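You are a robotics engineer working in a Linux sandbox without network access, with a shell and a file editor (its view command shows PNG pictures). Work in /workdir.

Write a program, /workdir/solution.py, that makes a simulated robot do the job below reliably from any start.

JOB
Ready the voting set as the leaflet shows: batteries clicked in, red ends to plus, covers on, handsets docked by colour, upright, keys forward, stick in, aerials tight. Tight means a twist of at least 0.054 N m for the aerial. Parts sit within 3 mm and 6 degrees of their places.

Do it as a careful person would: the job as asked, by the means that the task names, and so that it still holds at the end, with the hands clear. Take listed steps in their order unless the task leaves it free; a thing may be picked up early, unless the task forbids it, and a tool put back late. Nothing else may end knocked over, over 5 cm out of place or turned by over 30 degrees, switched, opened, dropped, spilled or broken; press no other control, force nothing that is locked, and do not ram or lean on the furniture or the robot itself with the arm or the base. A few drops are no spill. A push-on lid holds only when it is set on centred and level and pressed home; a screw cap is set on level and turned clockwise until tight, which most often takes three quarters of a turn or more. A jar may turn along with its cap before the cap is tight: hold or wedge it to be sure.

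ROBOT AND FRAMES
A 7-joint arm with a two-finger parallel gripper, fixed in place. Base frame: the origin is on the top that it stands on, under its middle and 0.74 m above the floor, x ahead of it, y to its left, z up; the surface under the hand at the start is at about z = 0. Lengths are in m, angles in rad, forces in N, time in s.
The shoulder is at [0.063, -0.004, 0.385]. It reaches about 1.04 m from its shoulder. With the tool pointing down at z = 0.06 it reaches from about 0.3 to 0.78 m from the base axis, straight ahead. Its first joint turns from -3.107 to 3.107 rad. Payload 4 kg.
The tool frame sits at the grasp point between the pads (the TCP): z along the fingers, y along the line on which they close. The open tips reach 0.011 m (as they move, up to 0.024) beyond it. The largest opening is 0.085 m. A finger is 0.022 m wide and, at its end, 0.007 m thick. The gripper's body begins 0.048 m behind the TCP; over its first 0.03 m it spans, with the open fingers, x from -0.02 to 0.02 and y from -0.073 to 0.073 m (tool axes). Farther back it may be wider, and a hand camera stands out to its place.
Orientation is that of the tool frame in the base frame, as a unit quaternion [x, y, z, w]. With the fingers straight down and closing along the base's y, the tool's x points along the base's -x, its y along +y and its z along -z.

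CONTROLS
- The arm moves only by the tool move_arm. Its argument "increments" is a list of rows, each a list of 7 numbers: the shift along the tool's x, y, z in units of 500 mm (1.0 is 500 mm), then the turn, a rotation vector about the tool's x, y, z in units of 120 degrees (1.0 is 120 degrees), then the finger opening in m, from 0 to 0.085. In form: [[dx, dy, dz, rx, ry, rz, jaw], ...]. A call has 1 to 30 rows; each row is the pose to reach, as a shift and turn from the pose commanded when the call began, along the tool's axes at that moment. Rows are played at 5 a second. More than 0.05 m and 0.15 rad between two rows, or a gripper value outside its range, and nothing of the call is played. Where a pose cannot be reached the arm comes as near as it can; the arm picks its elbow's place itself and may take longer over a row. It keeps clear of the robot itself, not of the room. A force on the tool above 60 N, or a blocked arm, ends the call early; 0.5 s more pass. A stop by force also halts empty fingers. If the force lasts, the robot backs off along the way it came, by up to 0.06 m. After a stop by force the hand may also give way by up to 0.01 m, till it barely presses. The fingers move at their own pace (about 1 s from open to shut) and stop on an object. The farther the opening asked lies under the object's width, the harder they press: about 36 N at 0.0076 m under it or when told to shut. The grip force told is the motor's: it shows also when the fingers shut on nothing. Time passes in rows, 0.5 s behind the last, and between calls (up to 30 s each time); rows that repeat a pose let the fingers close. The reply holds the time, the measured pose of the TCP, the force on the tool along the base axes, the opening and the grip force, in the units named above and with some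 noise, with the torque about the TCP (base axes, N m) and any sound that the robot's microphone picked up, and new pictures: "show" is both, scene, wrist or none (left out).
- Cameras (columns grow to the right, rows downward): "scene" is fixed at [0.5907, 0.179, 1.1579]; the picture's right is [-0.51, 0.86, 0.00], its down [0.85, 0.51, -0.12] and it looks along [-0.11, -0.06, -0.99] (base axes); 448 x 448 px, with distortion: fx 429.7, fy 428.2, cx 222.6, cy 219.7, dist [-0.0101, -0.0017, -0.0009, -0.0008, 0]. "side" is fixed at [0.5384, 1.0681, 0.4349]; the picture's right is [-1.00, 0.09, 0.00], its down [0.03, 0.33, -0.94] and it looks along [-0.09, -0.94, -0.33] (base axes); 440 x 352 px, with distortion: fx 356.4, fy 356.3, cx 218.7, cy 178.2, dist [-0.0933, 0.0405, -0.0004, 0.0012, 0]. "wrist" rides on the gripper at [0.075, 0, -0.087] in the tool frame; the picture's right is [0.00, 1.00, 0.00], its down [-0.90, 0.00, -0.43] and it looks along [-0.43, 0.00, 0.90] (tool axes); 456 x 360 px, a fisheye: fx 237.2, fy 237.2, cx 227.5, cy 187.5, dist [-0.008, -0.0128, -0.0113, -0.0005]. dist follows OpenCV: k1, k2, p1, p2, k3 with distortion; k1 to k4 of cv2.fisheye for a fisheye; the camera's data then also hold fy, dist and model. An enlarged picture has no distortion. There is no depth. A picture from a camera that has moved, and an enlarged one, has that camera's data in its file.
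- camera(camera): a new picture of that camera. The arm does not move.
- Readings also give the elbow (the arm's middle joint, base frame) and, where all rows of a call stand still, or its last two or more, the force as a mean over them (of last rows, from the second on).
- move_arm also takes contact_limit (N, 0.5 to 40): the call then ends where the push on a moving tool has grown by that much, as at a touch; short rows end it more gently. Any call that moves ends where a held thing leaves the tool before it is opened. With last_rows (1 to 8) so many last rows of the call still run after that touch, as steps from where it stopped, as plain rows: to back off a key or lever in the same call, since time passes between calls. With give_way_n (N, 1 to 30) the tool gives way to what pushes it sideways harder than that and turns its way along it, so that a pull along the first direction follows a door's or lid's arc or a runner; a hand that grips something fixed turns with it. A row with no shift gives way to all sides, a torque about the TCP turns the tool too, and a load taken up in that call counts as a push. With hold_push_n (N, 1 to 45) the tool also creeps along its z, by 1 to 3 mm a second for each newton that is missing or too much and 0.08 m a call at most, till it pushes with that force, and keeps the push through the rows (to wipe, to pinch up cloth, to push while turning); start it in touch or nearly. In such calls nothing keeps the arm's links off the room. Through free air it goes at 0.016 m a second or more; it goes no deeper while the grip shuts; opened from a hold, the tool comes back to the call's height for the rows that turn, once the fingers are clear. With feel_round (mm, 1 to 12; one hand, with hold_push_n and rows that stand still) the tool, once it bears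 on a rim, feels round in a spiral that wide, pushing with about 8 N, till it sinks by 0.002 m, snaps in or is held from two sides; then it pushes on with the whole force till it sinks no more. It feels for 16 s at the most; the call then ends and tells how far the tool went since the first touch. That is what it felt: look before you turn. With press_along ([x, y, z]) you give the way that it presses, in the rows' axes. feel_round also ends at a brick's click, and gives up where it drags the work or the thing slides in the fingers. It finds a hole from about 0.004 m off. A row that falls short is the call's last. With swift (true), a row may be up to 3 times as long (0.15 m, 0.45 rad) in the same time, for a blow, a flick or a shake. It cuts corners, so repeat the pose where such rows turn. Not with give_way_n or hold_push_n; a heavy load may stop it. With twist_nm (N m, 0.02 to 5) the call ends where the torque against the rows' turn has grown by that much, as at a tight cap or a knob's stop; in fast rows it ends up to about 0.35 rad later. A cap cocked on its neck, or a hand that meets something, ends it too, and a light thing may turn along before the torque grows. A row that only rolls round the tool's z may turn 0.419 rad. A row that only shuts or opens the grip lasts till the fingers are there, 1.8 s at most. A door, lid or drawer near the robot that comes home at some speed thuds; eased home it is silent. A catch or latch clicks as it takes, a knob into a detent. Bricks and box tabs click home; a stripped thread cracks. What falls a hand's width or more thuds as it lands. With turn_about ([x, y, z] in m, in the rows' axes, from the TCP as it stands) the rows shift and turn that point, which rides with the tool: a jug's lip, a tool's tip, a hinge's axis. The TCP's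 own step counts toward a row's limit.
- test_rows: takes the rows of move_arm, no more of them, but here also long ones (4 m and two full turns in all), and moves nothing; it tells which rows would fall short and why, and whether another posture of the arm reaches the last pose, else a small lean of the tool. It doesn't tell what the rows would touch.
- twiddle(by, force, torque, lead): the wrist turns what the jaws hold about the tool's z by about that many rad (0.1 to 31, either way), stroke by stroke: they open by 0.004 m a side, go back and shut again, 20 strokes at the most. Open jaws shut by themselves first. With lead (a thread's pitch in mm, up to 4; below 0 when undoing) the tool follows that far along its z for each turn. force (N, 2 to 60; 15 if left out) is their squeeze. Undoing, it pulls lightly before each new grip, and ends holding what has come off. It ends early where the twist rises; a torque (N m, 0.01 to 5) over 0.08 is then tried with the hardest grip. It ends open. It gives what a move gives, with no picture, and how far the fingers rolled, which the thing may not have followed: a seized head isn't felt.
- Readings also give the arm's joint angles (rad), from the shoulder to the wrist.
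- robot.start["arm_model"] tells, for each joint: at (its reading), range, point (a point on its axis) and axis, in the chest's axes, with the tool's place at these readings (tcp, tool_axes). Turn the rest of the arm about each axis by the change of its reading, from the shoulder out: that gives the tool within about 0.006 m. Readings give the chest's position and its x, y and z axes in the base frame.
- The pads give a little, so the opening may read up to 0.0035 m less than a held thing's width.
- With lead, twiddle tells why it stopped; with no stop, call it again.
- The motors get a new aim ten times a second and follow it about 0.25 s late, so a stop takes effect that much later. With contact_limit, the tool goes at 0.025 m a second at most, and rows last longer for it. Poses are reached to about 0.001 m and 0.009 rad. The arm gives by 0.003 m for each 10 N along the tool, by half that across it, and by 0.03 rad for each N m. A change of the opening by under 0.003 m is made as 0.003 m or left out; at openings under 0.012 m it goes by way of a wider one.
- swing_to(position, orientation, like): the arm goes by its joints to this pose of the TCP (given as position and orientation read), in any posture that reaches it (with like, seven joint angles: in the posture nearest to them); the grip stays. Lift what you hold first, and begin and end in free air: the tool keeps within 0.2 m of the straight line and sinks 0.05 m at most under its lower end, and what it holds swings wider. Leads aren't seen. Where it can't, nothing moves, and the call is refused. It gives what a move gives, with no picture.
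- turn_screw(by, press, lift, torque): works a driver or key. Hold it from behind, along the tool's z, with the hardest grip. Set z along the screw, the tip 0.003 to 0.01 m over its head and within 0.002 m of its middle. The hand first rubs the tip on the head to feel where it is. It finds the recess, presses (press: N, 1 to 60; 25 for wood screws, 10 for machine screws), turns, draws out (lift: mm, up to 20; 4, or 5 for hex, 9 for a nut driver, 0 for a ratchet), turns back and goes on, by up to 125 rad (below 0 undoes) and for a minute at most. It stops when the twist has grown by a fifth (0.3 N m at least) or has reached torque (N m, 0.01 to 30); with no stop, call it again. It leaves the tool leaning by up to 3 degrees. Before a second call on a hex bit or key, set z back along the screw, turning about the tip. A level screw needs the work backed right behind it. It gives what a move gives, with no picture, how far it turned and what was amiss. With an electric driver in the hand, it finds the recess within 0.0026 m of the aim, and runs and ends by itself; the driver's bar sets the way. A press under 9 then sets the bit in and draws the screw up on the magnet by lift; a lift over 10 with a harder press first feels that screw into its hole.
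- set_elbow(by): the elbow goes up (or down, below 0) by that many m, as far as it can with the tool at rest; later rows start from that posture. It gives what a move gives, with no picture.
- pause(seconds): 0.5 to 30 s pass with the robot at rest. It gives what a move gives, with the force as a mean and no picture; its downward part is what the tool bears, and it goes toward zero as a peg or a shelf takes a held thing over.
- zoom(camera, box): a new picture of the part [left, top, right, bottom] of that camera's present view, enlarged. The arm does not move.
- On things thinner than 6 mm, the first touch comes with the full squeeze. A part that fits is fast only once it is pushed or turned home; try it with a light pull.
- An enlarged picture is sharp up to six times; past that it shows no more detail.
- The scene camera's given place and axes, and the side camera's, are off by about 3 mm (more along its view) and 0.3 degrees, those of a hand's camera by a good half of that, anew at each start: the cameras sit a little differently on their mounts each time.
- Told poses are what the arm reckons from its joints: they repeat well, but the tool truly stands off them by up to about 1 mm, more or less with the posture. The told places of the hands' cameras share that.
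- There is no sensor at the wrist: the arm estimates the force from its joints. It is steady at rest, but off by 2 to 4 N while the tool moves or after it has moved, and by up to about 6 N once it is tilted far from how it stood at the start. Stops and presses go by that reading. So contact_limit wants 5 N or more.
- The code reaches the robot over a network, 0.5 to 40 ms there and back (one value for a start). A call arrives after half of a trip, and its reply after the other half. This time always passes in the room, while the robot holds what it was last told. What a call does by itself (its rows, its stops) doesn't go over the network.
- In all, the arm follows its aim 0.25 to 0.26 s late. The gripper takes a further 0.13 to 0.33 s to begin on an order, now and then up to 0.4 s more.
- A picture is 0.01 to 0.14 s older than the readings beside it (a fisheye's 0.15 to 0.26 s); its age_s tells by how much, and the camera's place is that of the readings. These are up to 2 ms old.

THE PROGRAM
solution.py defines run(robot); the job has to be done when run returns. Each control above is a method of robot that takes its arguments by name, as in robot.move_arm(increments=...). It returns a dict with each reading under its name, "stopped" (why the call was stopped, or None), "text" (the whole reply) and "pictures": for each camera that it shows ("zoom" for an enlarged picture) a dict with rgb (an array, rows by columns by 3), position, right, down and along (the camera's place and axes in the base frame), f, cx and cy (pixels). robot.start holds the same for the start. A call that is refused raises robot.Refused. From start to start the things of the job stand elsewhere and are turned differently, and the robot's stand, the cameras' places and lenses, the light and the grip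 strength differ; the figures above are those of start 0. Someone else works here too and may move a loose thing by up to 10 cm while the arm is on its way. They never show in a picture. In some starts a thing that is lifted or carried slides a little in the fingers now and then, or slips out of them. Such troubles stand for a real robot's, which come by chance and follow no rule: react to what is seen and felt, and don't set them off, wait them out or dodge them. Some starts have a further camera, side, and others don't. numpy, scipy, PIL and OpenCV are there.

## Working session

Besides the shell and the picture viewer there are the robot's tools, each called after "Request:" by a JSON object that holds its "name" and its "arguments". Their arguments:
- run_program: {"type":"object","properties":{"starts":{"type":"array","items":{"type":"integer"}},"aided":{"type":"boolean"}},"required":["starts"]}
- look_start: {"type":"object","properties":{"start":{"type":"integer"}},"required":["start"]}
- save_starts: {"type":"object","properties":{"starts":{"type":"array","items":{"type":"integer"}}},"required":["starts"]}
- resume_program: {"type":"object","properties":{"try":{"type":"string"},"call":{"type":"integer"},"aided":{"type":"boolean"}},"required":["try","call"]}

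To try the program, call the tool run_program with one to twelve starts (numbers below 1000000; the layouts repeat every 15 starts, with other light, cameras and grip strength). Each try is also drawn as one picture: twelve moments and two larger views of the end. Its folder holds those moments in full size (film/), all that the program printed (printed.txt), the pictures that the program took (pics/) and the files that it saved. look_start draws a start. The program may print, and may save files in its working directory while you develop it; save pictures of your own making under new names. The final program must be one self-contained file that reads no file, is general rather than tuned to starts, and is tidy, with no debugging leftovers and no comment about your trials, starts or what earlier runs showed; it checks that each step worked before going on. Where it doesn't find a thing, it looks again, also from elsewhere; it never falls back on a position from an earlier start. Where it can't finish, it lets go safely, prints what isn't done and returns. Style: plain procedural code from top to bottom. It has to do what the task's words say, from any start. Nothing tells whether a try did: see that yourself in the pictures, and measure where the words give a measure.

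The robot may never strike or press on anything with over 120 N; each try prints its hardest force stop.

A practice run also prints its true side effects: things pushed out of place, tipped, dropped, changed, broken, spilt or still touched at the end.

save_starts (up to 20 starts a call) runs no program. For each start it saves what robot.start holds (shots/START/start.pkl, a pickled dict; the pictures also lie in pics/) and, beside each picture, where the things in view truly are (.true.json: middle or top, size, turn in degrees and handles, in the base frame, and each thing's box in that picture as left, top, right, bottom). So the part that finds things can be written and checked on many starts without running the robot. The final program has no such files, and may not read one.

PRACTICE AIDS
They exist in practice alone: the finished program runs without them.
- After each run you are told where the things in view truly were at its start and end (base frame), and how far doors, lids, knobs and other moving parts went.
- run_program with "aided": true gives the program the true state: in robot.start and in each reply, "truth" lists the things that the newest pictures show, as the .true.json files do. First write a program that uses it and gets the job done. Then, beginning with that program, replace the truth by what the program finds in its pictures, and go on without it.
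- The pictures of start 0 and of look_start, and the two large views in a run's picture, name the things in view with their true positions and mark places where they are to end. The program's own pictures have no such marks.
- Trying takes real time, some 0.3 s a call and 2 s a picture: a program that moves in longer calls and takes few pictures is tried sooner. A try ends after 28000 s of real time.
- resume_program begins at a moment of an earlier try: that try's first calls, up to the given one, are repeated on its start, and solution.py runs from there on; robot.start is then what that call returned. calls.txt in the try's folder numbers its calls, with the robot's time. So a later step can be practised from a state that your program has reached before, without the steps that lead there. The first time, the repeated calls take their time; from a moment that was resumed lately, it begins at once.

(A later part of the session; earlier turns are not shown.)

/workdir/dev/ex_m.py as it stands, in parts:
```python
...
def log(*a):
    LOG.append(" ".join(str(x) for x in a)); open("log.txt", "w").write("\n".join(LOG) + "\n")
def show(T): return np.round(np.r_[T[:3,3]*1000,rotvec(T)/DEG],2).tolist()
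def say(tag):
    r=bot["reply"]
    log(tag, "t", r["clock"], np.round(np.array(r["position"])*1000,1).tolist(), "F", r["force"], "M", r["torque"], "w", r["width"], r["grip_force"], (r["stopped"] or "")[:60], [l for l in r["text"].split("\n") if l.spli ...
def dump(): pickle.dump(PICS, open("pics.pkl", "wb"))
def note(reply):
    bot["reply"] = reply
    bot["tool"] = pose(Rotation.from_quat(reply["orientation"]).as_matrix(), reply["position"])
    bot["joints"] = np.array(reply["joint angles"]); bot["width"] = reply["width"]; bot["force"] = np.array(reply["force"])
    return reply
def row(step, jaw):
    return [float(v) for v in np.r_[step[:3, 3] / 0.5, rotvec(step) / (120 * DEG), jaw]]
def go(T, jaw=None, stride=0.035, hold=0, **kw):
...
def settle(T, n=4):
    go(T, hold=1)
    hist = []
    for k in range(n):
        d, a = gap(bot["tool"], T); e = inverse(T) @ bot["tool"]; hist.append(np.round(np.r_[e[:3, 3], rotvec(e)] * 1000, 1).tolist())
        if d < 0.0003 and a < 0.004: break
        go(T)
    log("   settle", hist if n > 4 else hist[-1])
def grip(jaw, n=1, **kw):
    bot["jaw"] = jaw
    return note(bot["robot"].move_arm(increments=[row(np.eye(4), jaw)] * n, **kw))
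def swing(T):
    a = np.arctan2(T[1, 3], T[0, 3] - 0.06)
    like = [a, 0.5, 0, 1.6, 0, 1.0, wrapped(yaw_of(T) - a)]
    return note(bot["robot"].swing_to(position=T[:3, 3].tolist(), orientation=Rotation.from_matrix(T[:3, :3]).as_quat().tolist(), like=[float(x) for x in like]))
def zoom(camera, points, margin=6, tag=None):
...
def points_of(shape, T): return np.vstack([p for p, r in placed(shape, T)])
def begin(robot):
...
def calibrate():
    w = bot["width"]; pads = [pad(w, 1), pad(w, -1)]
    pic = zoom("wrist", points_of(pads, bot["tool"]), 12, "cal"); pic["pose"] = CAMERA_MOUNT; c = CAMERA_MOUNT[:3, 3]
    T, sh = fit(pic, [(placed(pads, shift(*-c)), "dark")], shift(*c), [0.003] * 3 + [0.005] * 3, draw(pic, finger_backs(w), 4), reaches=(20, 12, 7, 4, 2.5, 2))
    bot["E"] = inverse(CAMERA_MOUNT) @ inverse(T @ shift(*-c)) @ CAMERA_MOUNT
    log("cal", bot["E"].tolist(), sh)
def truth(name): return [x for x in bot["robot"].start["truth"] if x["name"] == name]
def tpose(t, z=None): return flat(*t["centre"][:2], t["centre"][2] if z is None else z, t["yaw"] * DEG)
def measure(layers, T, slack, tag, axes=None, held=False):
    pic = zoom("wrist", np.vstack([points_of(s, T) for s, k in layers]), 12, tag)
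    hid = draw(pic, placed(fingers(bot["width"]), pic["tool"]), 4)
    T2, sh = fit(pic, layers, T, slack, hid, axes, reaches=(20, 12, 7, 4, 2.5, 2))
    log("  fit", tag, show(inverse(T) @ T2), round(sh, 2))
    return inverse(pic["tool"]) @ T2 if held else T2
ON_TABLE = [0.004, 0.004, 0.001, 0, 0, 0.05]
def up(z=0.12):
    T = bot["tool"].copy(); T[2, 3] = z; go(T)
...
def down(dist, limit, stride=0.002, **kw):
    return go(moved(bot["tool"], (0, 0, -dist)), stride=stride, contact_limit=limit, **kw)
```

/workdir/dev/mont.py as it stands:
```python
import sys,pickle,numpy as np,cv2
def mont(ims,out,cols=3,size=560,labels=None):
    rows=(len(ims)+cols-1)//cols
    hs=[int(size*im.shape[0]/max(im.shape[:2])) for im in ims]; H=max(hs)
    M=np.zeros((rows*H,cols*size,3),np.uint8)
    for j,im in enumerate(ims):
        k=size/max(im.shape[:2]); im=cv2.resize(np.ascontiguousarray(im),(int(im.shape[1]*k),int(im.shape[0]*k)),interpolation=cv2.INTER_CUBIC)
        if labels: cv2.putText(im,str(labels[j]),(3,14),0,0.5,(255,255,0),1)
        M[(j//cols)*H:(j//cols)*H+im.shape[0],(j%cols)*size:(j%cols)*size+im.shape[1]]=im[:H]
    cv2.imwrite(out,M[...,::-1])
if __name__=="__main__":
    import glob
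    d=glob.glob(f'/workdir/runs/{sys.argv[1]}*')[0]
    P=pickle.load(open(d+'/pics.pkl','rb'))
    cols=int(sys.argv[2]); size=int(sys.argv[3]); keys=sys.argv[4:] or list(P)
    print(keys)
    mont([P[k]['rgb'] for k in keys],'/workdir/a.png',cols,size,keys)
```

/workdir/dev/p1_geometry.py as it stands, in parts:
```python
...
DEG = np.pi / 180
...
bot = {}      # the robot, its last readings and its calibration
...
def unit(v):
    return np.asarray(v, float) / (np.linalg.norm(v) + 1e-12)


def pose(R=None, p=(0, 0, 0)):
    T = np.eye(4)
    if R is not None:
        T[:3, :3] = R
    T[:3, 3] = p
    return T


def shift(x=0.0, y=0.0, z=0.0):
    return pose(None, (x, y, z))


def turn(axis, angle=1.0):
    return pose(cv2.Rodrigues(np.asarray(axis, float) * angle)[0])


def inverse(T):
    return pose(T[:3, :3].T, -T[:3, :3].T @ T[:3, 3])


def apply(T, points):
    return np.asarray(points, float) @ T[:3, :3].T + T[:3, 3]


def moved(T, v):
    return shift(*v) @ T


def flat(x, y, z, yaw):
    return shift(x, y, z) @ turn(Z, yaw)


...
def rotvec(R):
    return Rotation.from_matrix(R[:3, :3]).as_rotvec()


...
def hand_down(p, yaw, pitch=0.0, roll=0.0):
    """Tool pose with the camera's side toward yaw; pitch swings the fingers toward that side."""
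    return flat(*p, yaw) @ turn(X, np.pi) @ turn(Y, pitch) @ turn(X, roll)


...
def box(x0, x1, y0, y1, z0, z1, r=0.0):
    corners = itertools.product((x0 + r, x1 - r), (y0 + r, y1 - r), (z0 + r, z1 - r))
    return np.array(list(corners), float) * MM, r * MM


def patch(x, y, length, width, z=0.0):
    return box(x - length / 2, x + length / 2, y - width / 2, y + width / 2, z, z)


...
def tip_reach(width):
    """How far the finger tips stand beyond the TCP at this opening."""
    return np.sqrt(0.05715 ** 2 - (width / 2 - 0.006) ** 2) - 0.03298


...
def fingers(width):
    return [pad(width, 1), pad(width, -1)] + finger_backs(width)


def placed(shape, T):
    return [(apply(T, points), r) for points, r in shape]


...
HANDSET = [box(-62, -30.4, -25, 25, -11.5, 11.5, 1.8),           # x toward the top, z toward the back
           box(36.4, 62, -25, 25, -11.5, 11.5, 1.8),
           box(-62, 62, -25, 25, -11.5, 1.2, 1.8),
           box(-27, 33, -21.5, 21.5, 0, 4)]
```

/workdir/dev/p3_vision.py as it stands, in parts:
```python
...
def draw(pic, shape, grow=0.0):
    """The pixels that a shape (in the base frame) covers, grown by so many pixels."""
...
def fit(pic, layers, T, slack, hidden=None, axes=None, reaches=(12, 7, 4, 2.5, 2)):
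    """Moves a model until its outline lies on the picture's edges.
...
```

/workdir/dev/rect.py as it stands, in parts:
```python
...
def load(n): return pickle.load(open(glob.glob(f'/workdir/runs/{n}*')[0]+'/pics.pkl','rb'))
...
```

View /workdir/a.png

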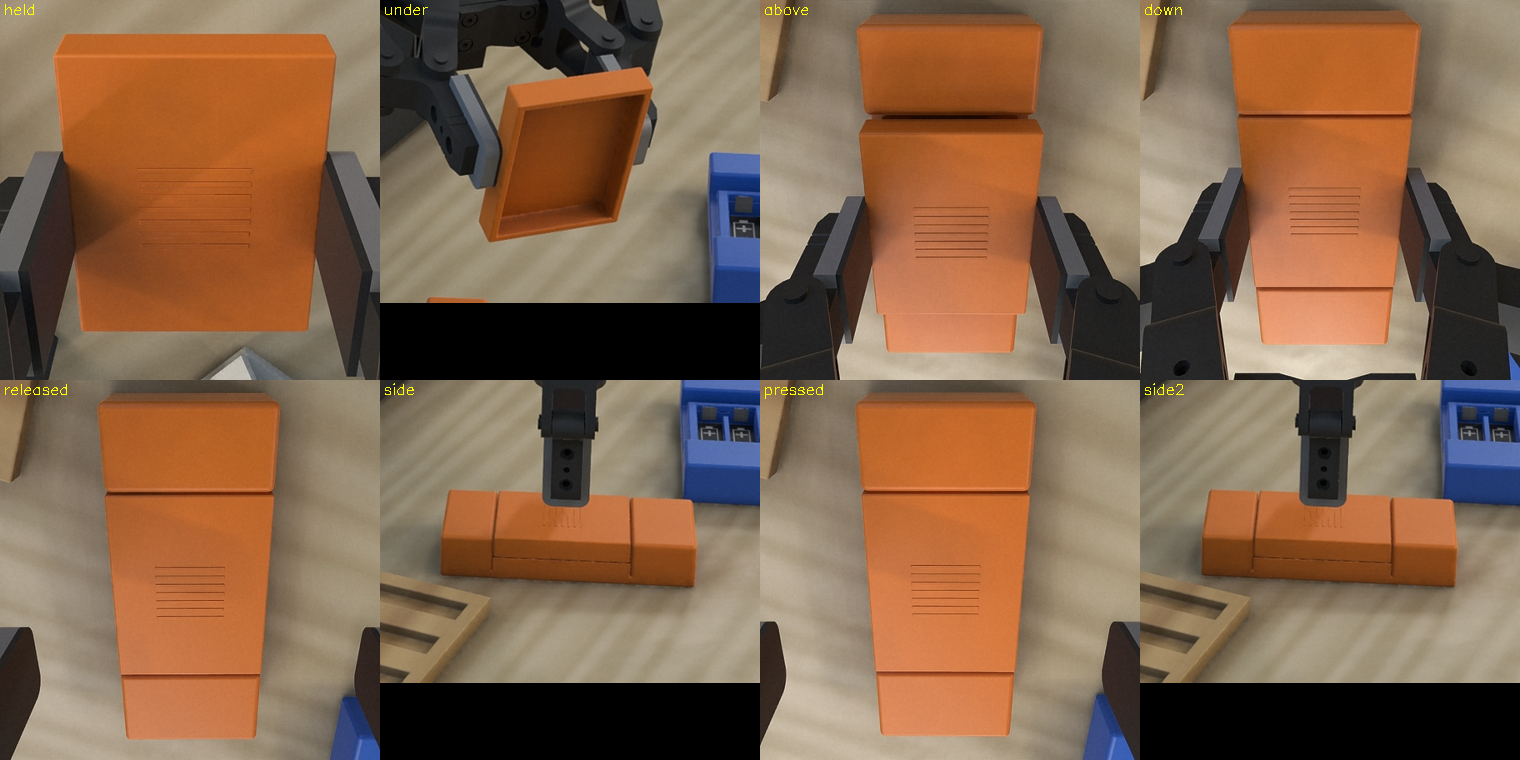

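```bash
cd /workdir/dev; python3 - <<'EOF'
s=open('ex_m.py').read()
s=s.replace('''        if d < 0.0003 and a < 0.004: break
        go(T)
''','''        if d < 0.0003 and a < 0.012: break
        go(T if a > 0.012 else moved(bot["tool"], 0.8 * (T[:3, 3] - bot["tool"][:3, 3])))
''')
open('ex_m.py','w').write(s)
EOF
cat >> p1_geometry.py <<'EOF'
DOCK_TOP = 0.044                                                 # the dock's frame lies in its top, y to its back
DOCK = [box(-134.8, 134.8, -59.9, 59.9, -44, 0)]
DOCK_MARKS = [patch(x, -44.1, 50.2, 12.2) for x in (-80, 0, 80)] + [patch(40, 40, 18.1, 11.1)]
DOCK_SLOTS = [patch(x, -16.1, 51.6, 24.6) for x in (-80, 0, 80)]
EOF
cat > ex5.py <<'EOF'
def run(robot):
    begin(robot)
    try: trial()
    finally: dump()
CLOSED = [box(-62, 62, -25, 25, -11.5, 11.5, 1.8)]
DOCKL = [(DOCK, "dark"), (DOCK_MARKS, "bright"), (DOCK_SLOTS, "dark")]
def trial():
    up(); swing(hand_down([0.35, 0.38, 0.12], 0.8)); grip(0.085, 3); calibrate()
    H = tpose(truth("orange voting handset")[0], 0.0115)
    G = H @ hand_down([0.055, 0, 0.0255 - 0.0115], np.pi, 45 * DEG)
    swing(moved(G @ shift(0, 0, -0.04), (0, 0, 0.08))); say("sw"); log(bot["joints"]); go(G @ shift(0, 0, -0.05), hold=2)
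    H = measure([(CLOSED, "orange")], H, ON_TABLE, "H")
    G = H @ hand_down([0.055, 0, 0.0255 - 0.0115], np.pi, 45 * DEG)
    grip(0.065); settle(G, 5); say("at"); grip(0.04); grip(0.04, 2); say("gripped"); held = inverse(bot["tool"]) @ H
    zoom("side", points_of(HANDSET, H), 25, "side0")
    up(0.16); grip(0.04, 2); say("lifted")
    held = measure([(CLOSED, "orange")], bot["tool"] @ held, [0.002, 0.0005, 0.002, 0.01, 0.1, 0.01], "held", bot["tool"] @ held, True)
    U = flat(0.42, 0.26, 0.062, 0.6) @ turn(Y, -90 * DEG)
    goal = U @ inverse(held); log(show(goal), goal[:3, 2])
    swing(moved(goal, (0, 0, 0.06))); log(bot["joints"]); go(moved(goal, (0, 0, 0.01)), hold=2)
    held = measure([(CLOSED, "orange")], bot["tool"] @ held, [0.002, 0.0005, 0.002, 0.01, 0.1, 0.01], "held2", bot["tool"] @ held, True)
    goal = U @ inverse(held); go(moved(goal, (0, 0, 0.004))); say("above"); down(0.01, 5); say("down")
    zoom("side", points_of(HANDSET, U), 25, "side1")
    grip(0.07); say("open"); go(bot["tool"] @ shift(0, 0, -0.06)); grip(0.085); up(0.2)
    G = hand_down([0.42, 0.26, 0.124 - 0.025 + tip_reach(0.05)], 0.6)
    swing(moved(G, (0, 0, 0.07))); go(moved(G, (0, 0, 0.04)), hold=2)
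    U = measure([(CLOSED, "orange")], U, ON_TABLE, "U")
    G = U @ turn(Y, 90 * DEG) @ hand_down([0, 0, 0.062 - 0.025 + tip_reach(0.05)], 0)
    grip(0.065); settle(G, 5); grip(0.04); grip(0.04, 2); say("gripped"); held = inverse(bot["tool"]) @ U
    up(0.2); grip(0.04, 2)
    held = measure([(CLOSED, "orange")], bot["tool"] @ held, [0.002, 0.0005, 0.002, 0.01, 0.1, 0.01], "held3", bot["tool"] @ held, True)
    D = tpose(truth("voting dock")[0], DOCK_TOP)
    seat = D @ shift(0.08, -0.0161, 0.062) @ turn(Z, -90 * DEG) @ turn(Y, -90 * DEG)
    goal = seat @ inverse(held)
    swing(moved(goal, (0, 0, 0.07))); log(bot["joints"]); go(moved(goal, (0, 0, 0.015)), hold=2)
    pic = zoom("wrist", points_of(DOCK, D), 5, "dock")
    hid = draw(pic, placed(fingers(bot["width"]) + placed(CLOSED, held), pic["tool"]), 5)
    D2, sh = fit(pic, DOCKL, D, ON_TABLE, hid); log("dock", show(inverse(D) @ D2), sh); D = D2
    seat = D @ shift(0.08, -0.0161, 0.062) @ turn(Z, -90 * DEG) @ turn(Y, -90 * DEG)
    goal = seat @ inverse(held); settle(moved(goal, (0, 0, 0.003)), 5); say("above")
    zoom("wrist", points_of(CLOSED, seat), 15, "above")
    for k in range(24):
        r = go(moved(bot["tool"], (0, 0, -0.002))); say(" step")
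        if r["stopped"] or r["force"][2] > 25: break
    grip(0.062); say("open"); up(0.2); grip(0.085); grip(0.085, 2)
    zoom("side", points_of(DOCK, D), 25, "side2")
EOF
cat p1_geometry.py p3_vision.py ex_m.py ex5.py > ../solution.py; tail -1 ../runs/007_start8/calls.txt
```

```text
214 206.7 s zoom
```

Request:
{"name": "resume_program", "arguments": {"try": "007_start8", "call": 214, "aided": true}}

```text
start 8: the program crashed; ended at 235 s after 25 calls; force stops 0; side effects: vote orange is still touched; vote orange lid is still touched; picture: runs/008_start8/film.png
truly, at the start (base frame, m): voting dock middle [0.532, -0.01, 0.027], turned -136.0 degrees; blue voting handset middle [0.324, 0.155, 0.012], turned -116.0 degrees; green voting handset middle [0.2, 0.052, 0.012], turned -125.0 degrees; orange voting handset middle [0.452, 0.229, 0.012], turned -25.0 degrees; battery middle [0.586, 0.42, 0.007], turned 54.0 degrees; battery middle [0.644, 0.258, 0.007], turned 21.0 degrees; blue battery cover middle [0.826, 0.295, 0.006], turned 168.0 degrees; battery middle [0.492, 0.409, 0.007], turned 36.0 degrees; battery middle [0.54, 0.369, 0.007], turned 82.0 degrees; green battery cover middle [0.599, 0.189, 0.006], turned -137.0 degrees; battery middle [0.481, 0.32, 0.007], turned -30.0 degrees; battery middle [0.717, 0.296, 0.007], turned 56.0 degrees; orange battery cover middle [0.711, 0.134, 0.006], turned -86.0 degrees; aerial middle [0.343, -0.21, 0.05], turned -155.0 degrees; aerial middle [0.253, -0.253, 0.05], turned -155.0 degrees; receiver stick middle [0.298, -0.232, 0.035], turned -155.0 degrees
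truly, at the end (base frame, m): voting dock middle [0.532, -0.01, 0.027], turned -136.0 degrees; blue voting handset middle [0.324, 0.155, 0.012], turned -116.0 degrees; green voting handset middle [0.2, 0.052, 0.012], turned -125.0 degrees; orange voting handset middle [0.456, 0.232, 0.147], turned -25.0 degrees; battery middle [0.586, 0.42, 0.007], turned 54.0 degrees; battery middle [0.644, 0.258, 0.007], turned 21.0 degrees; blue battery cover middle [0.826, 0.295, 0.006], turned 168.0 degrees; battery middle [0.492, 0.409, 0.007], turned 36.0 degrees; green battery cover middle [0.599, 0.189, 0.006], turned -137.0 degrees; battery middle [0.717, 0.296, 0.007], turned 56.0 degrees; orange battery cover middle [0.459, 0.231, 0.153], turned 155.0 degrees; aerial middle [0.343, -0.21, 0.05], turned -155.0 degrees; aerial middle [0.253, -0.253, 0.05], turned -155.0 degrees; receiver stick middle [0.298, -0.232, 0.035], turned -155.0 degrees; cell rack middle [0.604, 0.315, 0.005], turned -135.0 degrees; leaflet middle [0.672, -0.184, 0.133], turned -129.0 degrees
Traceback (most recent call last):
  File "solution.py", line 396, in run
    try: trial()
         ~~~~~^^
  File "solution.py", line 413, in trial
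    swing(moved(goal, (0, 0, 0.06))); log(bot["joints"]); go(moved(goal, (0, 0, 0.01)), hold=2)
    ~~~~~^^^^^^^^^^^^^^^^^^^^^^^^^^^
  File "solution.py", line 350, in swing
    return note(bot["robot"].swing_to(position=T[:3, 3].tolist(), orientation=Rotation.from_matrix(T[:3, :3]).as_quat().tolist(), like=[float(x) for x in like]))
                ~~~~~~~~~~~~~~~~~~~~~^^^^^^^^^^^^^^^^^^^^^^^^^^^^^^^^^^^^^^^^^^^^^^^^^^^^^^^^^^^^^^^^^^^^^^^^^^^^^^^^^^^^^^^^^^^^^^^^^^^^^^^^^^^^^^^^^^^^^^^^^^^
Refused: it found no way there; nothing moved
```

```bash
cd /workdir/dev; d=$(ls -d ../runs/* | tail -1); echo $d; tail -n +2 $d/log.txt | sed 's/M \[[^]]*\]//' | cut -c1-160; python3 mont.py $(basename $d) 5 320 H side0 held held2 side1 U held3 dock above side2
```

```text
../runs/008_start8
sw t 223.1 [530.1, 197.3, 134.0] F [-1.1, 0.6, -1.0]  w 0.0851 0.0  
[ 0.031  1.309 -0.38   0.798 -0.101  1.693  2.463]
  fit H [0.25, 0.03, -0.29, -0.0, -0.0, -0.15] 0.98
   settle [[0.5, -0.3, -0.2, -0.6, -0.7, -2.7], [0.6, -0.4, -0.3, -0.6, -0.7, -2.7], [-0.2, 0.8, 0.4, -0.6, -0.7, -2.7], [-0.9, -0.6, -0.1, -0.6, -0.7, -2.7], [
at t 230.8 [504.5, 208.2, 24.7] F [0.7, -0.6, 0.0]  w 0.0651 0.1  
gripped t 233.0 [504.5, 208.2, 24.7] F [0.7, -1.0, 0.2]  w 0.0499 39.8  
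lifted t 235.3 [505.3, 208.4, 159.9] F [-0.6, -0.9, -2.1]  w 0.0499 39.4  
  fit held [-0.55, -0.53, 0.37, 0.13, -0.83, -0.07] 0.99
[409.99, 253.09, 117.61, -40.61, 130.61, 16.37] [ 0.57653782  0.39436798 -0.71560881]
['H', 'side0', 'held', 'held2', 'side1', 'U', 'held3', 'dock', 'above', 'side2']Traceback (most recent call last):
  File "/workdir/dev/mont.py", line 17, in <module>
    mont([P[k]['rgb'] for k in keys],'/workdir/a.png',cols,size,keys)
          ~^^^
KeyError: 'held2'
```

View /workdir/a.png

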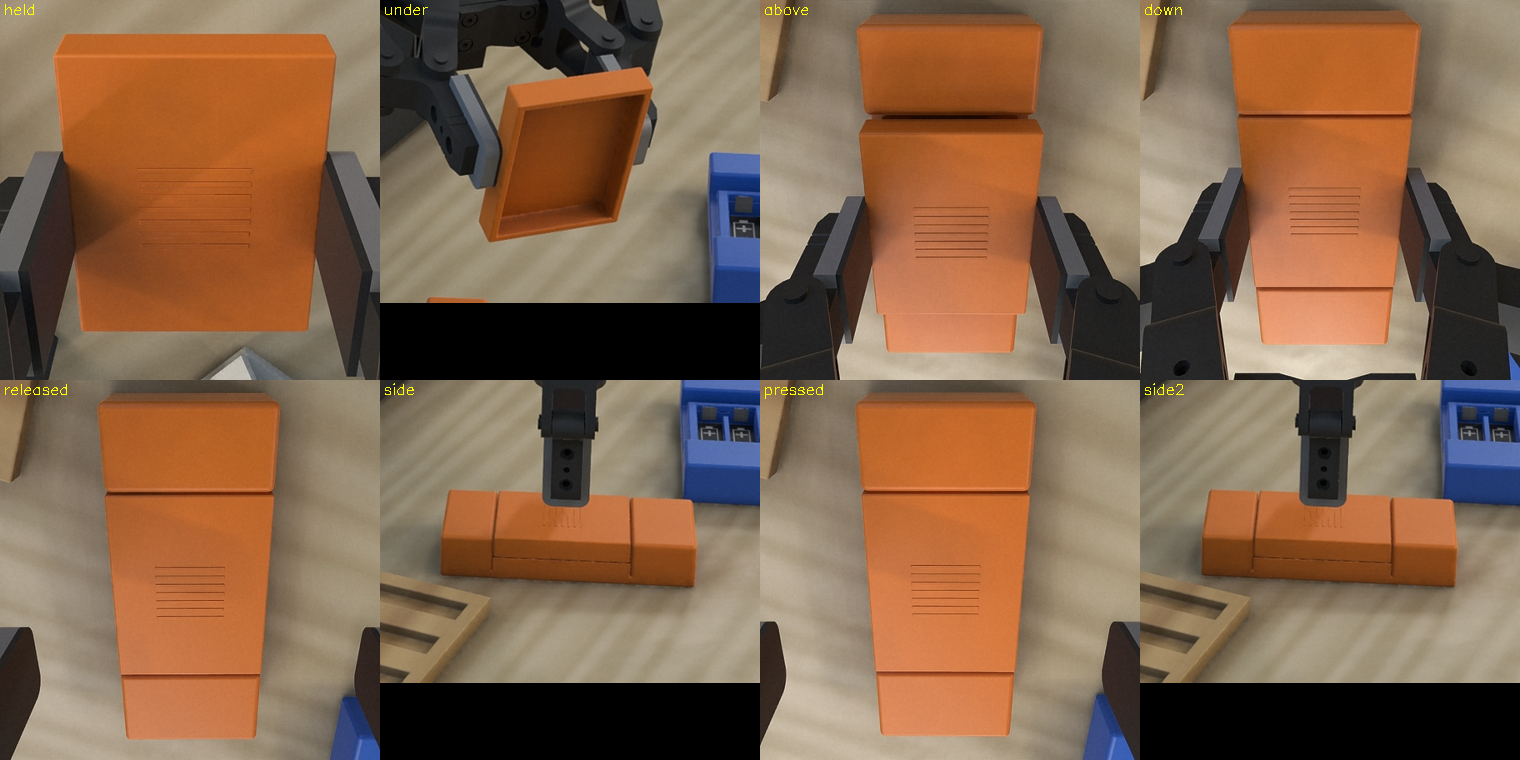

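```bash
cd /workdir/dev; cat > ex6.py <<'EOF'
def run(robot):
    begin(robot)
    swing(hand_down([0.45, 0.25, 0.10], 0.8, 0.0))
    for ax in range(3):
        T0 = bot["tool"].copy(); out = []
        for k in range(22):
            note(robot.move_arm(increments=[row(shift(*(np.eye(3)[ax] * 0.00025 * (1 if k < 14 else -1))), 0.085)]))
            out.append(np.round((inverse(T0) @ bot["tool"])[:3, 3] * 1000, 1).tolist())
        log("shift", ax, " ".join("/".join(f"{v:.1f}" for v in o) for o in out))
    for ax in (1, 2):
        T0 = bot["tool"].copy(); out = []
        for k in range(14):
            note(robot.move_arm(increments=[row(turn(np.eye(3)[ax], 0.002), 0.085)]))
            e = inverse(T0) @ bot["tool"]; out.append(np.r_[e[:3, 3], rotvec(e)[ax]] * 1000)
        log("turn", ax, " ".join("/".join(f"{v:.1f}" for v in o) for o in out))
    log(bot["reply"]["text"])
    log(robot.test_rows(increments=[row(shift(0.6, 0, 0), 0.085)]))
EOF
cat p1_geometry.py p3_vision.py ex_m.py ex6.py > ../solution.py
```

```text
(no output)
```

Request:
{"name": "run_program", "arguments": {"starts": [8]}}

```text
start 8: the program ran to its end; ended at 78 s after 96 calls; force stops 0; side effects: none; picture: runs/009_start8/film.png
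truly, at the start (base frame, m): voting dock middle [0.532, -0.01, 0.027], turned -136.0 degrees; blue voting handset middle [0.324, 0.155, 0.012], turned -116.0 degrees; green voting handset middle [0.2, 0.052, 0.012], turned -125.0 degrees; orange voting handset middle [0.452, 0.229, 0.012], turned -25.0 degrees; battery middle [0.586, 0.42, 0.007], turned 54.0 degrees; battery middle [0.644, 0.258, 0.007], turned 21.0 degrees; blue battery cover middle [0.826, 0.295, 0.006], turned 168.0 degrees; battery middle [0.492, 0.409, 0.007], turned 36.0 degrees; battery middle [0.54, 0.369, 0.007], turned 82.0 degrees; green battery cover middle [0.599, 0.189, 0.006], turned -137.0 degrees; battery middle [0.481, 0.32, 0.007], turned -30.0 degrees; battery middle [0.717, 0.296, 0.007], turned 56.0 degrees; orange battery cover middle [0.711, 0.134, 0.006], turned -86.0 degrees; aerial middle [0.343, -0.21, 0.05], turned -155.0 degrees; aerial middle [0.253, -0.253, 0.05], turned -155.0 degrees; receiver stick middle [0.298, -0.232, 0.035], turned -155.0 degrees
truly, at the end (base frame, m): voting dock middle [0.532, -0.01, 0.027], turned -136.0 degrees; blue voting handset middle [0.324, 0.155, 0.012], turned -116.0 degrees; green voting handset middle [0.2, 0.052, 0.012], turned -125.0 degrees; orange voting handset middle [0.452, 0.229, 0.012], turned -25.0 degrees; battery middle [0.586, 0.42, 0.007], turned 54.0 degrees; battery middle [0.644, 0.258, 0.007], turned 21.0 degrees; blue battery cover middle [0.826, 0.295, 0.006], turned 168.0 degrees; battery middle [0.492, 0.409, 0.007], turned 36.0 degrees; battery middle [0.54, 0.369, 0.007], turned 82.0 degrees; green battery cover middle [0.599, 0.189, 0.006], turned -137.0 degrees; battery middle [0.481, 0.32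, 0.007], turned -30.0 degrees; battery middle [0.717, 0.296, 0.007], turned 56.0 degrees; orange battery cover middle [0.711, 0.134, 0.006], turned -86.0 degrees; aerial middle [0.343, -0.21, 0.05], turned -155.0 degrees; aerial middle [0.253, -0.253, 0.05], turned -155.0 degrees; receiver stick middle [0.298, -0.232, 0.035], turned -155.0 degrees
```

```bash
cd /workdir/dev; d=$(ls -d ../runs/* | tail -1); cat $d/log.txt
```

```text
shift 0 -0.1/-0.1/0.1 0.0/-0.1/0.0 0.0/-0.1/0.0 0.5/-0.2/0.1 0.6/-0.1/-0.1 0.6/-0.1/-0.1 1.6/0.0/0.1 1.4/0.0/0.1 1.4/0.0/0.1 1.4/0.0/0.1 1.4/0.0/0.1 2.5/-0.2/0.0 2.3/-0.2/0.1 2.4/-0.2/0.0 2.4/-0.2/0.0 2.4/-0.2/0.0 2.4/-0.2/0.0 1.4/-0.1/0.1 1.6/-0.1/0.1 1.5/-0.0/0.2 1.5/-0.0/0.1 1.5/-0.0/0.1
shift 1 0.0/0.0/0.0 0.0/0.0/0.0 -0.9/1.1/0.0 -0.7/1.1/-0.1 -0.8/1.0/0.0 -0.7/1.0/0.0 -0.7/1.0/0.0 -0.5/2.2/-0.3 -0.7/2.0/-0.1 -0.6/2.0/-0.2 -0.6/2.0/-0.2 -0.6/2.0/-0.2 -0.7/3.3/0.0 -0.8/3.1/0.1 -0.8/3.1/0.0 -0.8/3.1/0.0 -0.8/2.2/0.2 -0.7/2.3/0.0 -0.7/2.3/0.1 -0.7/2.3/0.1 -0.7/2.3/0.1 -0.9/1.0/0.2
shift 2 0.1/0.1/-0.1 0.1/0.1/-0.1 0.1/0.1/-0.1 0.1/0.1/-0.1 -0.1/0.3/1.3 -0.1/0.2/1.1 -0.1/0.2/1.2 -0.1/0.2/1.2 -0.1/0.2/1.2 -0.2/0.2/2.1 -0.1/0.1/2.0 -0.1/0.1/2.0 -0.1/0.1/2.0 -0.1/0.1/2.0 -0.1/0.1/2.0 -0.1/0.1/2.0 -0.1/0.1/2.0 -0.1/0.1/2.0 -0.1/0.1/2.0 0.1/0.1/1.0 0.1/0.1/1.1 -0.0/0.1/1.2
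turn 1 0.1/-0.1/-0.1/0.0 0.1/-0.1/-0.1/0.0 -0.0/0.3/-0.1/8.9 0.0/0.0/-0.1/8.9 -0.1/-0.0/0.0/6.3 0.0/0.0/-0.1/8.9 -0.1/-0.1/0.0/8.9 0.7/-0.1/-0.2/16.0 0.7/-0.1/-0.2/17.9 0.7/-0.1/-0.1/16.0 0.7/-0.1/-0.1/16.0 0.7/-0.3/-0.1/25.7 0.6/-0.1/-0.2/24.9 0.6/-0.1/-0.1/24.9
turn 2 0.1/0.1/0.0/0.0 0.0/0.0/0.0/0.0 0.1/0.1/-0.1/8.9 0.0/0.0/0.0/8.9 0.0/0.0/0.0/8.9 0.0/0.0/0.0/8.9 0.1/0.1/0.0/8.9 0.1/0.1/0.0/17.1 0.1/0.1/0.0/17.1 0.1/0.1/0.0/17.1 0.1/0.1/0.0/17.1 0.1/0.1/0.0/17.1 0.0/0.0/0.0/26.0 0.1/0.1/0.0/26.0
clock: 77.5
position: [0.4517, 0.2505, 0.0986]
orientation: [0.926, 0.377, 0.011, -0.006]
force: [0.8, 0.2, -0.2]
torque: [-0.2, -0.08, -0.08]
width: 0.0851
grip_force: 0.0
joint angles: [0.742, 0.803, 0.272, 1.831, -0.405, 0.539, 0.572]
elbow: [0.288, 0.201, 0.676]
joints allow a turn about the tool's z of: [4.363, -3.84]
chest position: [-0.0001, -0.0001, 0.3847]
chest axes: [[1.0, 0.0, 0.0], [0.0, 1.0, 0.0], [0.0, 0.0, 1.0]]
{'stopped': None, 'text': 'would fall short: row 1 (row 1: joint 4 at its end (1 is at the shoulder); short by 0.317 m and 0.0 rad; no clear posture reaches the last pose from here)', 'would fall short': 'row 1 (row 1: joint 4 at its end (1 is at the shoulder); short by 0.317 m and 0.0 rad; no clear posture reaches the last pose from here)', 'pictures': {}}
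```

```bash
cd /workdir/dev; cat > p2_arm.py <<'EOF'


# ---------------------------------------------------------------- the arm's kinematics

def read_arm_model(start):
    model = start["arm_model"]
    chest = pose(np.array(start["chest axes"]).T, start["chest position"])
    bot["at"] = np.array(model["at"])
    bot["limits"] = np.array(model["range"]).T + [[0.12, 0.1, 0.12, 0.3, 0.12, 0.1, 0.25],
                                                  [-0.12, -0.1, -0.12, -0.1, -0.12, -0.1, -0.25]]
    bot["points"] = apply(chest, model["point"])
    bot["axes"] = np.array([unit(chest[:3, :3] @ axis) for axis in model["axis"]])
    axes = Rotation.from_matrix(np.array(model["tool_axes"]).T).as_matrix()
    bot["tcp"] = chest @ pose(axes, model["tcp"])


def forward(q):
    """Tool poses, and points on and directions of the joints' axes, for rows of joint angles."""
    T = np.tile(np.eye(4), (len(q), 1, 1))
    points, axes = [], []
    for j, (point, axis) in enumerate(zip(bot["points"], bot["axes"])):
        points.append(T[:, :3, :3] @ point + T[:, :3, 3])
        axes.append(T[:, :3, :3] @ axis)
        step = np.tile(np.eye(4), (len(q), 1, 1))
        step[:, :3, :3] = Rotation.from_rotvec(np.outer(q[:, j] - bot["at"][j], axis)).as_matrix()
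        step[:, :3, 3] = point - step[:, :3, :3] @ point
        T = T @ step
    return T @ bot["tcp"], np.stack(points, 1), np.stack(axes, 1)


def solve(goals, q, rounds=25):
    """Joint angles near q that reach each of the tool poses, and which of them do."""
    goals, q = np.asarray(goals), np.clip(q, *bot["limits"])
    for _ in range(rounds + 1):
        T, points, axes = forward(q)
        twist = Rotation.from_matrix(goals[:, :3, :3] @ T[:, :3, :3].transpose(0, 2, 1)).as_rotvec()
        miss = np.hstack([goals[:, :3, 3] - T[:, :3, 3], 0.3 * twist])
        if np.abs(miss).max() < 0.0002:
            break
        J = np.concatenate([np.cross(axes, T[:, None, :3, 3] - points), 0.3 * axes], 2)
        free = np.ones(q.shape + (1,))
        for _ in range(2):
            K = J * free
            step = (K @ np.linalg.solve(K.transpose(0, 2, 1) @ K + 1e-4 * np.eye(6), miss[..., None]))[..., 0]
            free[(q <= bot["limits"][0]) & (step < 0) | (q >= bot["limits"][1]) & (step > 0)] = 0
        q = np.clip(q + step / np.maximum(1, np.abs(step).max(1, keepdims=True) / 0.4), *bot["limits"])
    return q, np.abs(miss).max(1) < 0.0008


def strain(q):
    """How awkward a posture is: the elbow swung aside, stretched or folded, a wrist near its end."""
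    over = np.maximum(np.abs(q[:, 4:]) - [1.2, 1.6, 2.3], 0)
    return (0.5 * q[:, 2] ** 2 + np.sum(over ** 2 * [0.5, 4, 2], 1)
            + 6 * np.maximum(0.7 - q[:, 3], 0) ** 2 + 10 * np.maximum(q[:, 3] - 2.2, 0) ** 2)


def postures(goals):
    """The easiest elbow-up posture for each tool pose, and its strain (inf where there is none)."""
    goals = np.asarray(goals)
    wrist = goals[:, :3, 3] - 0.31 * goals[:, :3, 2] - bot["points"][1]
    best, cost = np.zeros((len(goals), 7)), np.full(len(goals), np.inf)
    span = np.linalg.norm(wrist, axis=1)
    for swivel in (0.0, 0.6, -0.6):
        i = np.flatnonzero((span > 0.24) & (span < 0.74) & (cost > 0.3))
        if len(i) == 0:
            break
        q = np.zeros((len(i), 7))
        q[:, 0] = np.arctan2(wrist[i, 1], wrist[i, 0]) + swivel
        q[:, 2] = swivel
        q[:, 3] = np.arccos(np.clip((span[i] ** 2 - 0.2759) / 0.2645, -1, 1))
        q[:, 1] = np.arccos(wrist[i, 2] / span[i]) - np.arcsin(0.3143 * np.sin(q[:, 3]) / span[i])
        q[:, 5] = 0.5
        T = forward(q)[0]
        q[:, 6] = np.arctan2(-np.sum(goals[i, :3, 0] * T[:, :3, 1], 1), np.sum(goals[i, :3, 0] * T[:, :3, 0], 1))
        q, reached = solve(goals[i], q)
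        new = np.where(reached & (np.abs(q[:, 2]) < 1.4), strain(q), np.inf)
        better = new < cost[i]
        best[i[better]], cost[i[better]] = q[better], new[better]
    return best, cost
EOF
cat > t4.py <<'EOF'
from vt import *
import time
exec(open('p2_arm.py').read())
s=pickle.load(open('../shots/5/start.pkl','rb')); read_arm_model(s)
for i in (0,2,9):
    s2=pickle.load(open(f'../shots/{i}/start.pkl','rb')); print(forward(np.array([s2['joint angles']]))[0][0,:3,3].round(4),s2['position'])
t=time.time()
for pitch in (0,20,45,-20,-45):
    rs=np.arange(0.1,1.0,0.04)
    print('pitch out',pitch)
    for yaw in (0,90,160,180):
        G=[turn(Y,0)@shift(0.06+r,0,0.03)@turn(Y,-pitch*DEG)@hand_down((0,0,0),yaw*DEG) for r in rs]
        q,c=postures(G); print('  ',yaw,' '.join(f'{r:.2f}:{x:.1f}' for r,x in zip(rs,c) if np.isfinite(x)))
print(time.time()-t)
D=flat(0.66,-0.171,0.044,-52*DEG); p=apply(D,[0.115,0.042,0.06]); print(p,np.hypot(p[0]-.06,p[1]))
for lean in (0,3,5,8): print(lean,postures([shift(*p)@turn(Z,np.arctan2(p[1],p[0]-.06))@turn(Y,-lean*DEG)@hand_down((0,0,0),0)]))
EOF
python3 t4.py
```

```text
[0.3452 0.2732 0.2809] [0.3455, 0.2733, 0.2808]
[ 0.507  -0.1958  0.2963] [0.5073, -0.1957, 0.2965]
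[ 0.4901 -0.2007  0.3307] [0.49, -0.2003, 0.3306]
pitch out 0
   0 0.30:0.2 0.34:0.0 0.38:0.0 0.42:0.0 0.46:0.0 0.50:0.0 0.54:0.0 0.58:0.0 0.62:0.0 0.66:0.0 0.70:0.0
   90 0.30:0.2 0.34:0.0 0.38:0.0 0.42:0.0 0.46:0.0 0.50:0.0 0.54:0.0 0.58:0.0 0.62:0.0 0.66:0.0 0.70:0.0
   160 0.30:0.3 0.34:0.1 0.38:0.1 0.42:0.1 0.46:0.2 0.50:0.2 0.54:0.2 0.58:0.2 0.62:0.3 0.66:0.5 0.70:0.5
   180 0.30:0.7 0.34:0.5 0.38:0.5 0.42:0.5 0.46:0.5 0.50:0.5 0.54:0.6 0.58:0.6 0.62:0.6 0.66:0.7 0.70:1.2
pitch out 20
   0 0.38:0.4 0.42:0.1 0.46:0.0 0.50:0.0 0.54:0.0 0.58:0.0 0.62:0.0 0.66:0.0 0.70:0.0 0.74:0.0 0.78:0.0 0.82:0.4
   90 0.38:0.4 0.42:0.1 0.46:0.0 0.50:0.0 0.54:0.0 0.58:0.0 0.62:0.0 0.66:0.0 0.70:0.0 0.74:0.0 0.78:0.0 0.82:0.4
   160 0.38:0.6 0.42:0.3 0.46:0.3 0.50:0.4 0.54:0.4 0.58:0.5 0.62:0.5 0.66:0.5 0.70:0.5 0.74:0.5 0.78:0.5 0.82:0.8
   180 0.38:0.9 0.42:0.6 0.46:0.5 0.50:0.5 0.54:0.5 0.58:0.5 0.62:0.5 0.66:0.5 0.70:0.5 0.74:0.6 0.78:0.6
pitch out 45
   0 0.46:0.6 0.50:0.4 0.54:0.0 0.58:0.0 0.62:0.0 0.66:0.0 0.70:0.0 0.74:0.0 0.78:0.0 0.82:0.0 0.86:0.0 0.90:0.0
   90 0.46:0.5 0.50:0.1 0.54:0.0 0.58:0.0 0.62:0.0 0.66:0.0 0.70:0.0 0.74:0.0 0.78:0.0 0.82:0.0 0.86:0.0 0.90:0.0
   160 0.46:0.6 0.50:0.4 0.54:0.2 0.58:0.1 0.62:0.1 0.66:0.1 0.70:0.2 0.74:0.3 0.78:0.0 0.82:0.1 0.86:0.1 0.90:0.2
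   180 0.46:0.9 0.50:0.4 0.54:0.3 0.58:0.2 0.62:0.2 0.66:0.2 0.70:0.3 0.74:0.3 0.78:0.4 0.82:0.5 0.86:0.5 0.90:0.5
pitch out -20
   0 0.18:0.3 0.22:0.0 0.26:0.0 0.30:0.0 0.34:0.0 0.38:0.0 0.42:0.0 0.46:0.0 0.50:0.0 0.54:0.0 0.58:0.0
   90 0.18:0.3 0.22:0.0 0.26:0.0 0.30:0.0 0.34:0.0 0.38:0.0 0.42:0.0 0.46:0.0 0.50:0.0 0.54:0.0 0.58:0.0
   160 0.18:0.4 0.22:0.1 0.26:0.1 0.30:0.2 0.34:0.2 0.38:0.2 0.42:0.2 0.46:0.2 0.50:0.3 0.54:0.3 0.58:0.3
   180 0.18:0.8 0.22:0.5 0.26:0.5 0.30:0.5 0.34:0.5 0.38:0.6 0.42:0.6 0.46:0.6 0.50:0.6 0.54:0.7 0.58:1.0
pitch out -45
   0 0.10:0.0 0.14:0.0 0.18:0.0 0.22:0.0 0.26:0.0 0.30:0.0 0.34:0.0 0.38:0.0 0.42:0.0 0.46:0.1
   90 0.10:0.0 0.14:0.0 0.18:0.0 0.22:0.0 0.26:0.0 0.30:0.0 0.34:0.0 0.38:0.0 0.42:0.0 0.46:0.1
   160 0.10:0.1 0.14:0.1 0.18:0.1 0.22:0.1 0.26:0.1 0.30:0.2 0.34:0.2 0.38:0.2 0.42:0.3 0.46:0.4
   180 0.10:0.4 0.14:0.5 0.18:0.5 0.22:0.5 0.26:0.5 0.30:0.6 0.34:0.6 0.38:0.6 0.42:0.7 0.46:1.3
0.6157627105712891
[ 0.76389752 -0.23576345  0.104     ] 0.7423315479517858
0 (array([[0., 0., 0., 0., 0., 0., 0.]]), array([inf]))
3 (array([[-0.31256843,  1.38797721,  0.08883015,  0.33491   , -0.08949825,
         1.36544665,  0.01899787]]), array([0.80368965]))
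5 (array([[-0.31736926,  1.33294534,  0.04008516,  0.46664578, -0.04126062,
         1.25512303,  0.01295517]]), array([0.32752857]))
8 (array([[-0.32581812,  1.26529912, -0.00178042,  0.63250657,  0.00145181,
         1.1041142 ,  0.00158431]]), array([0.02733376]))
```

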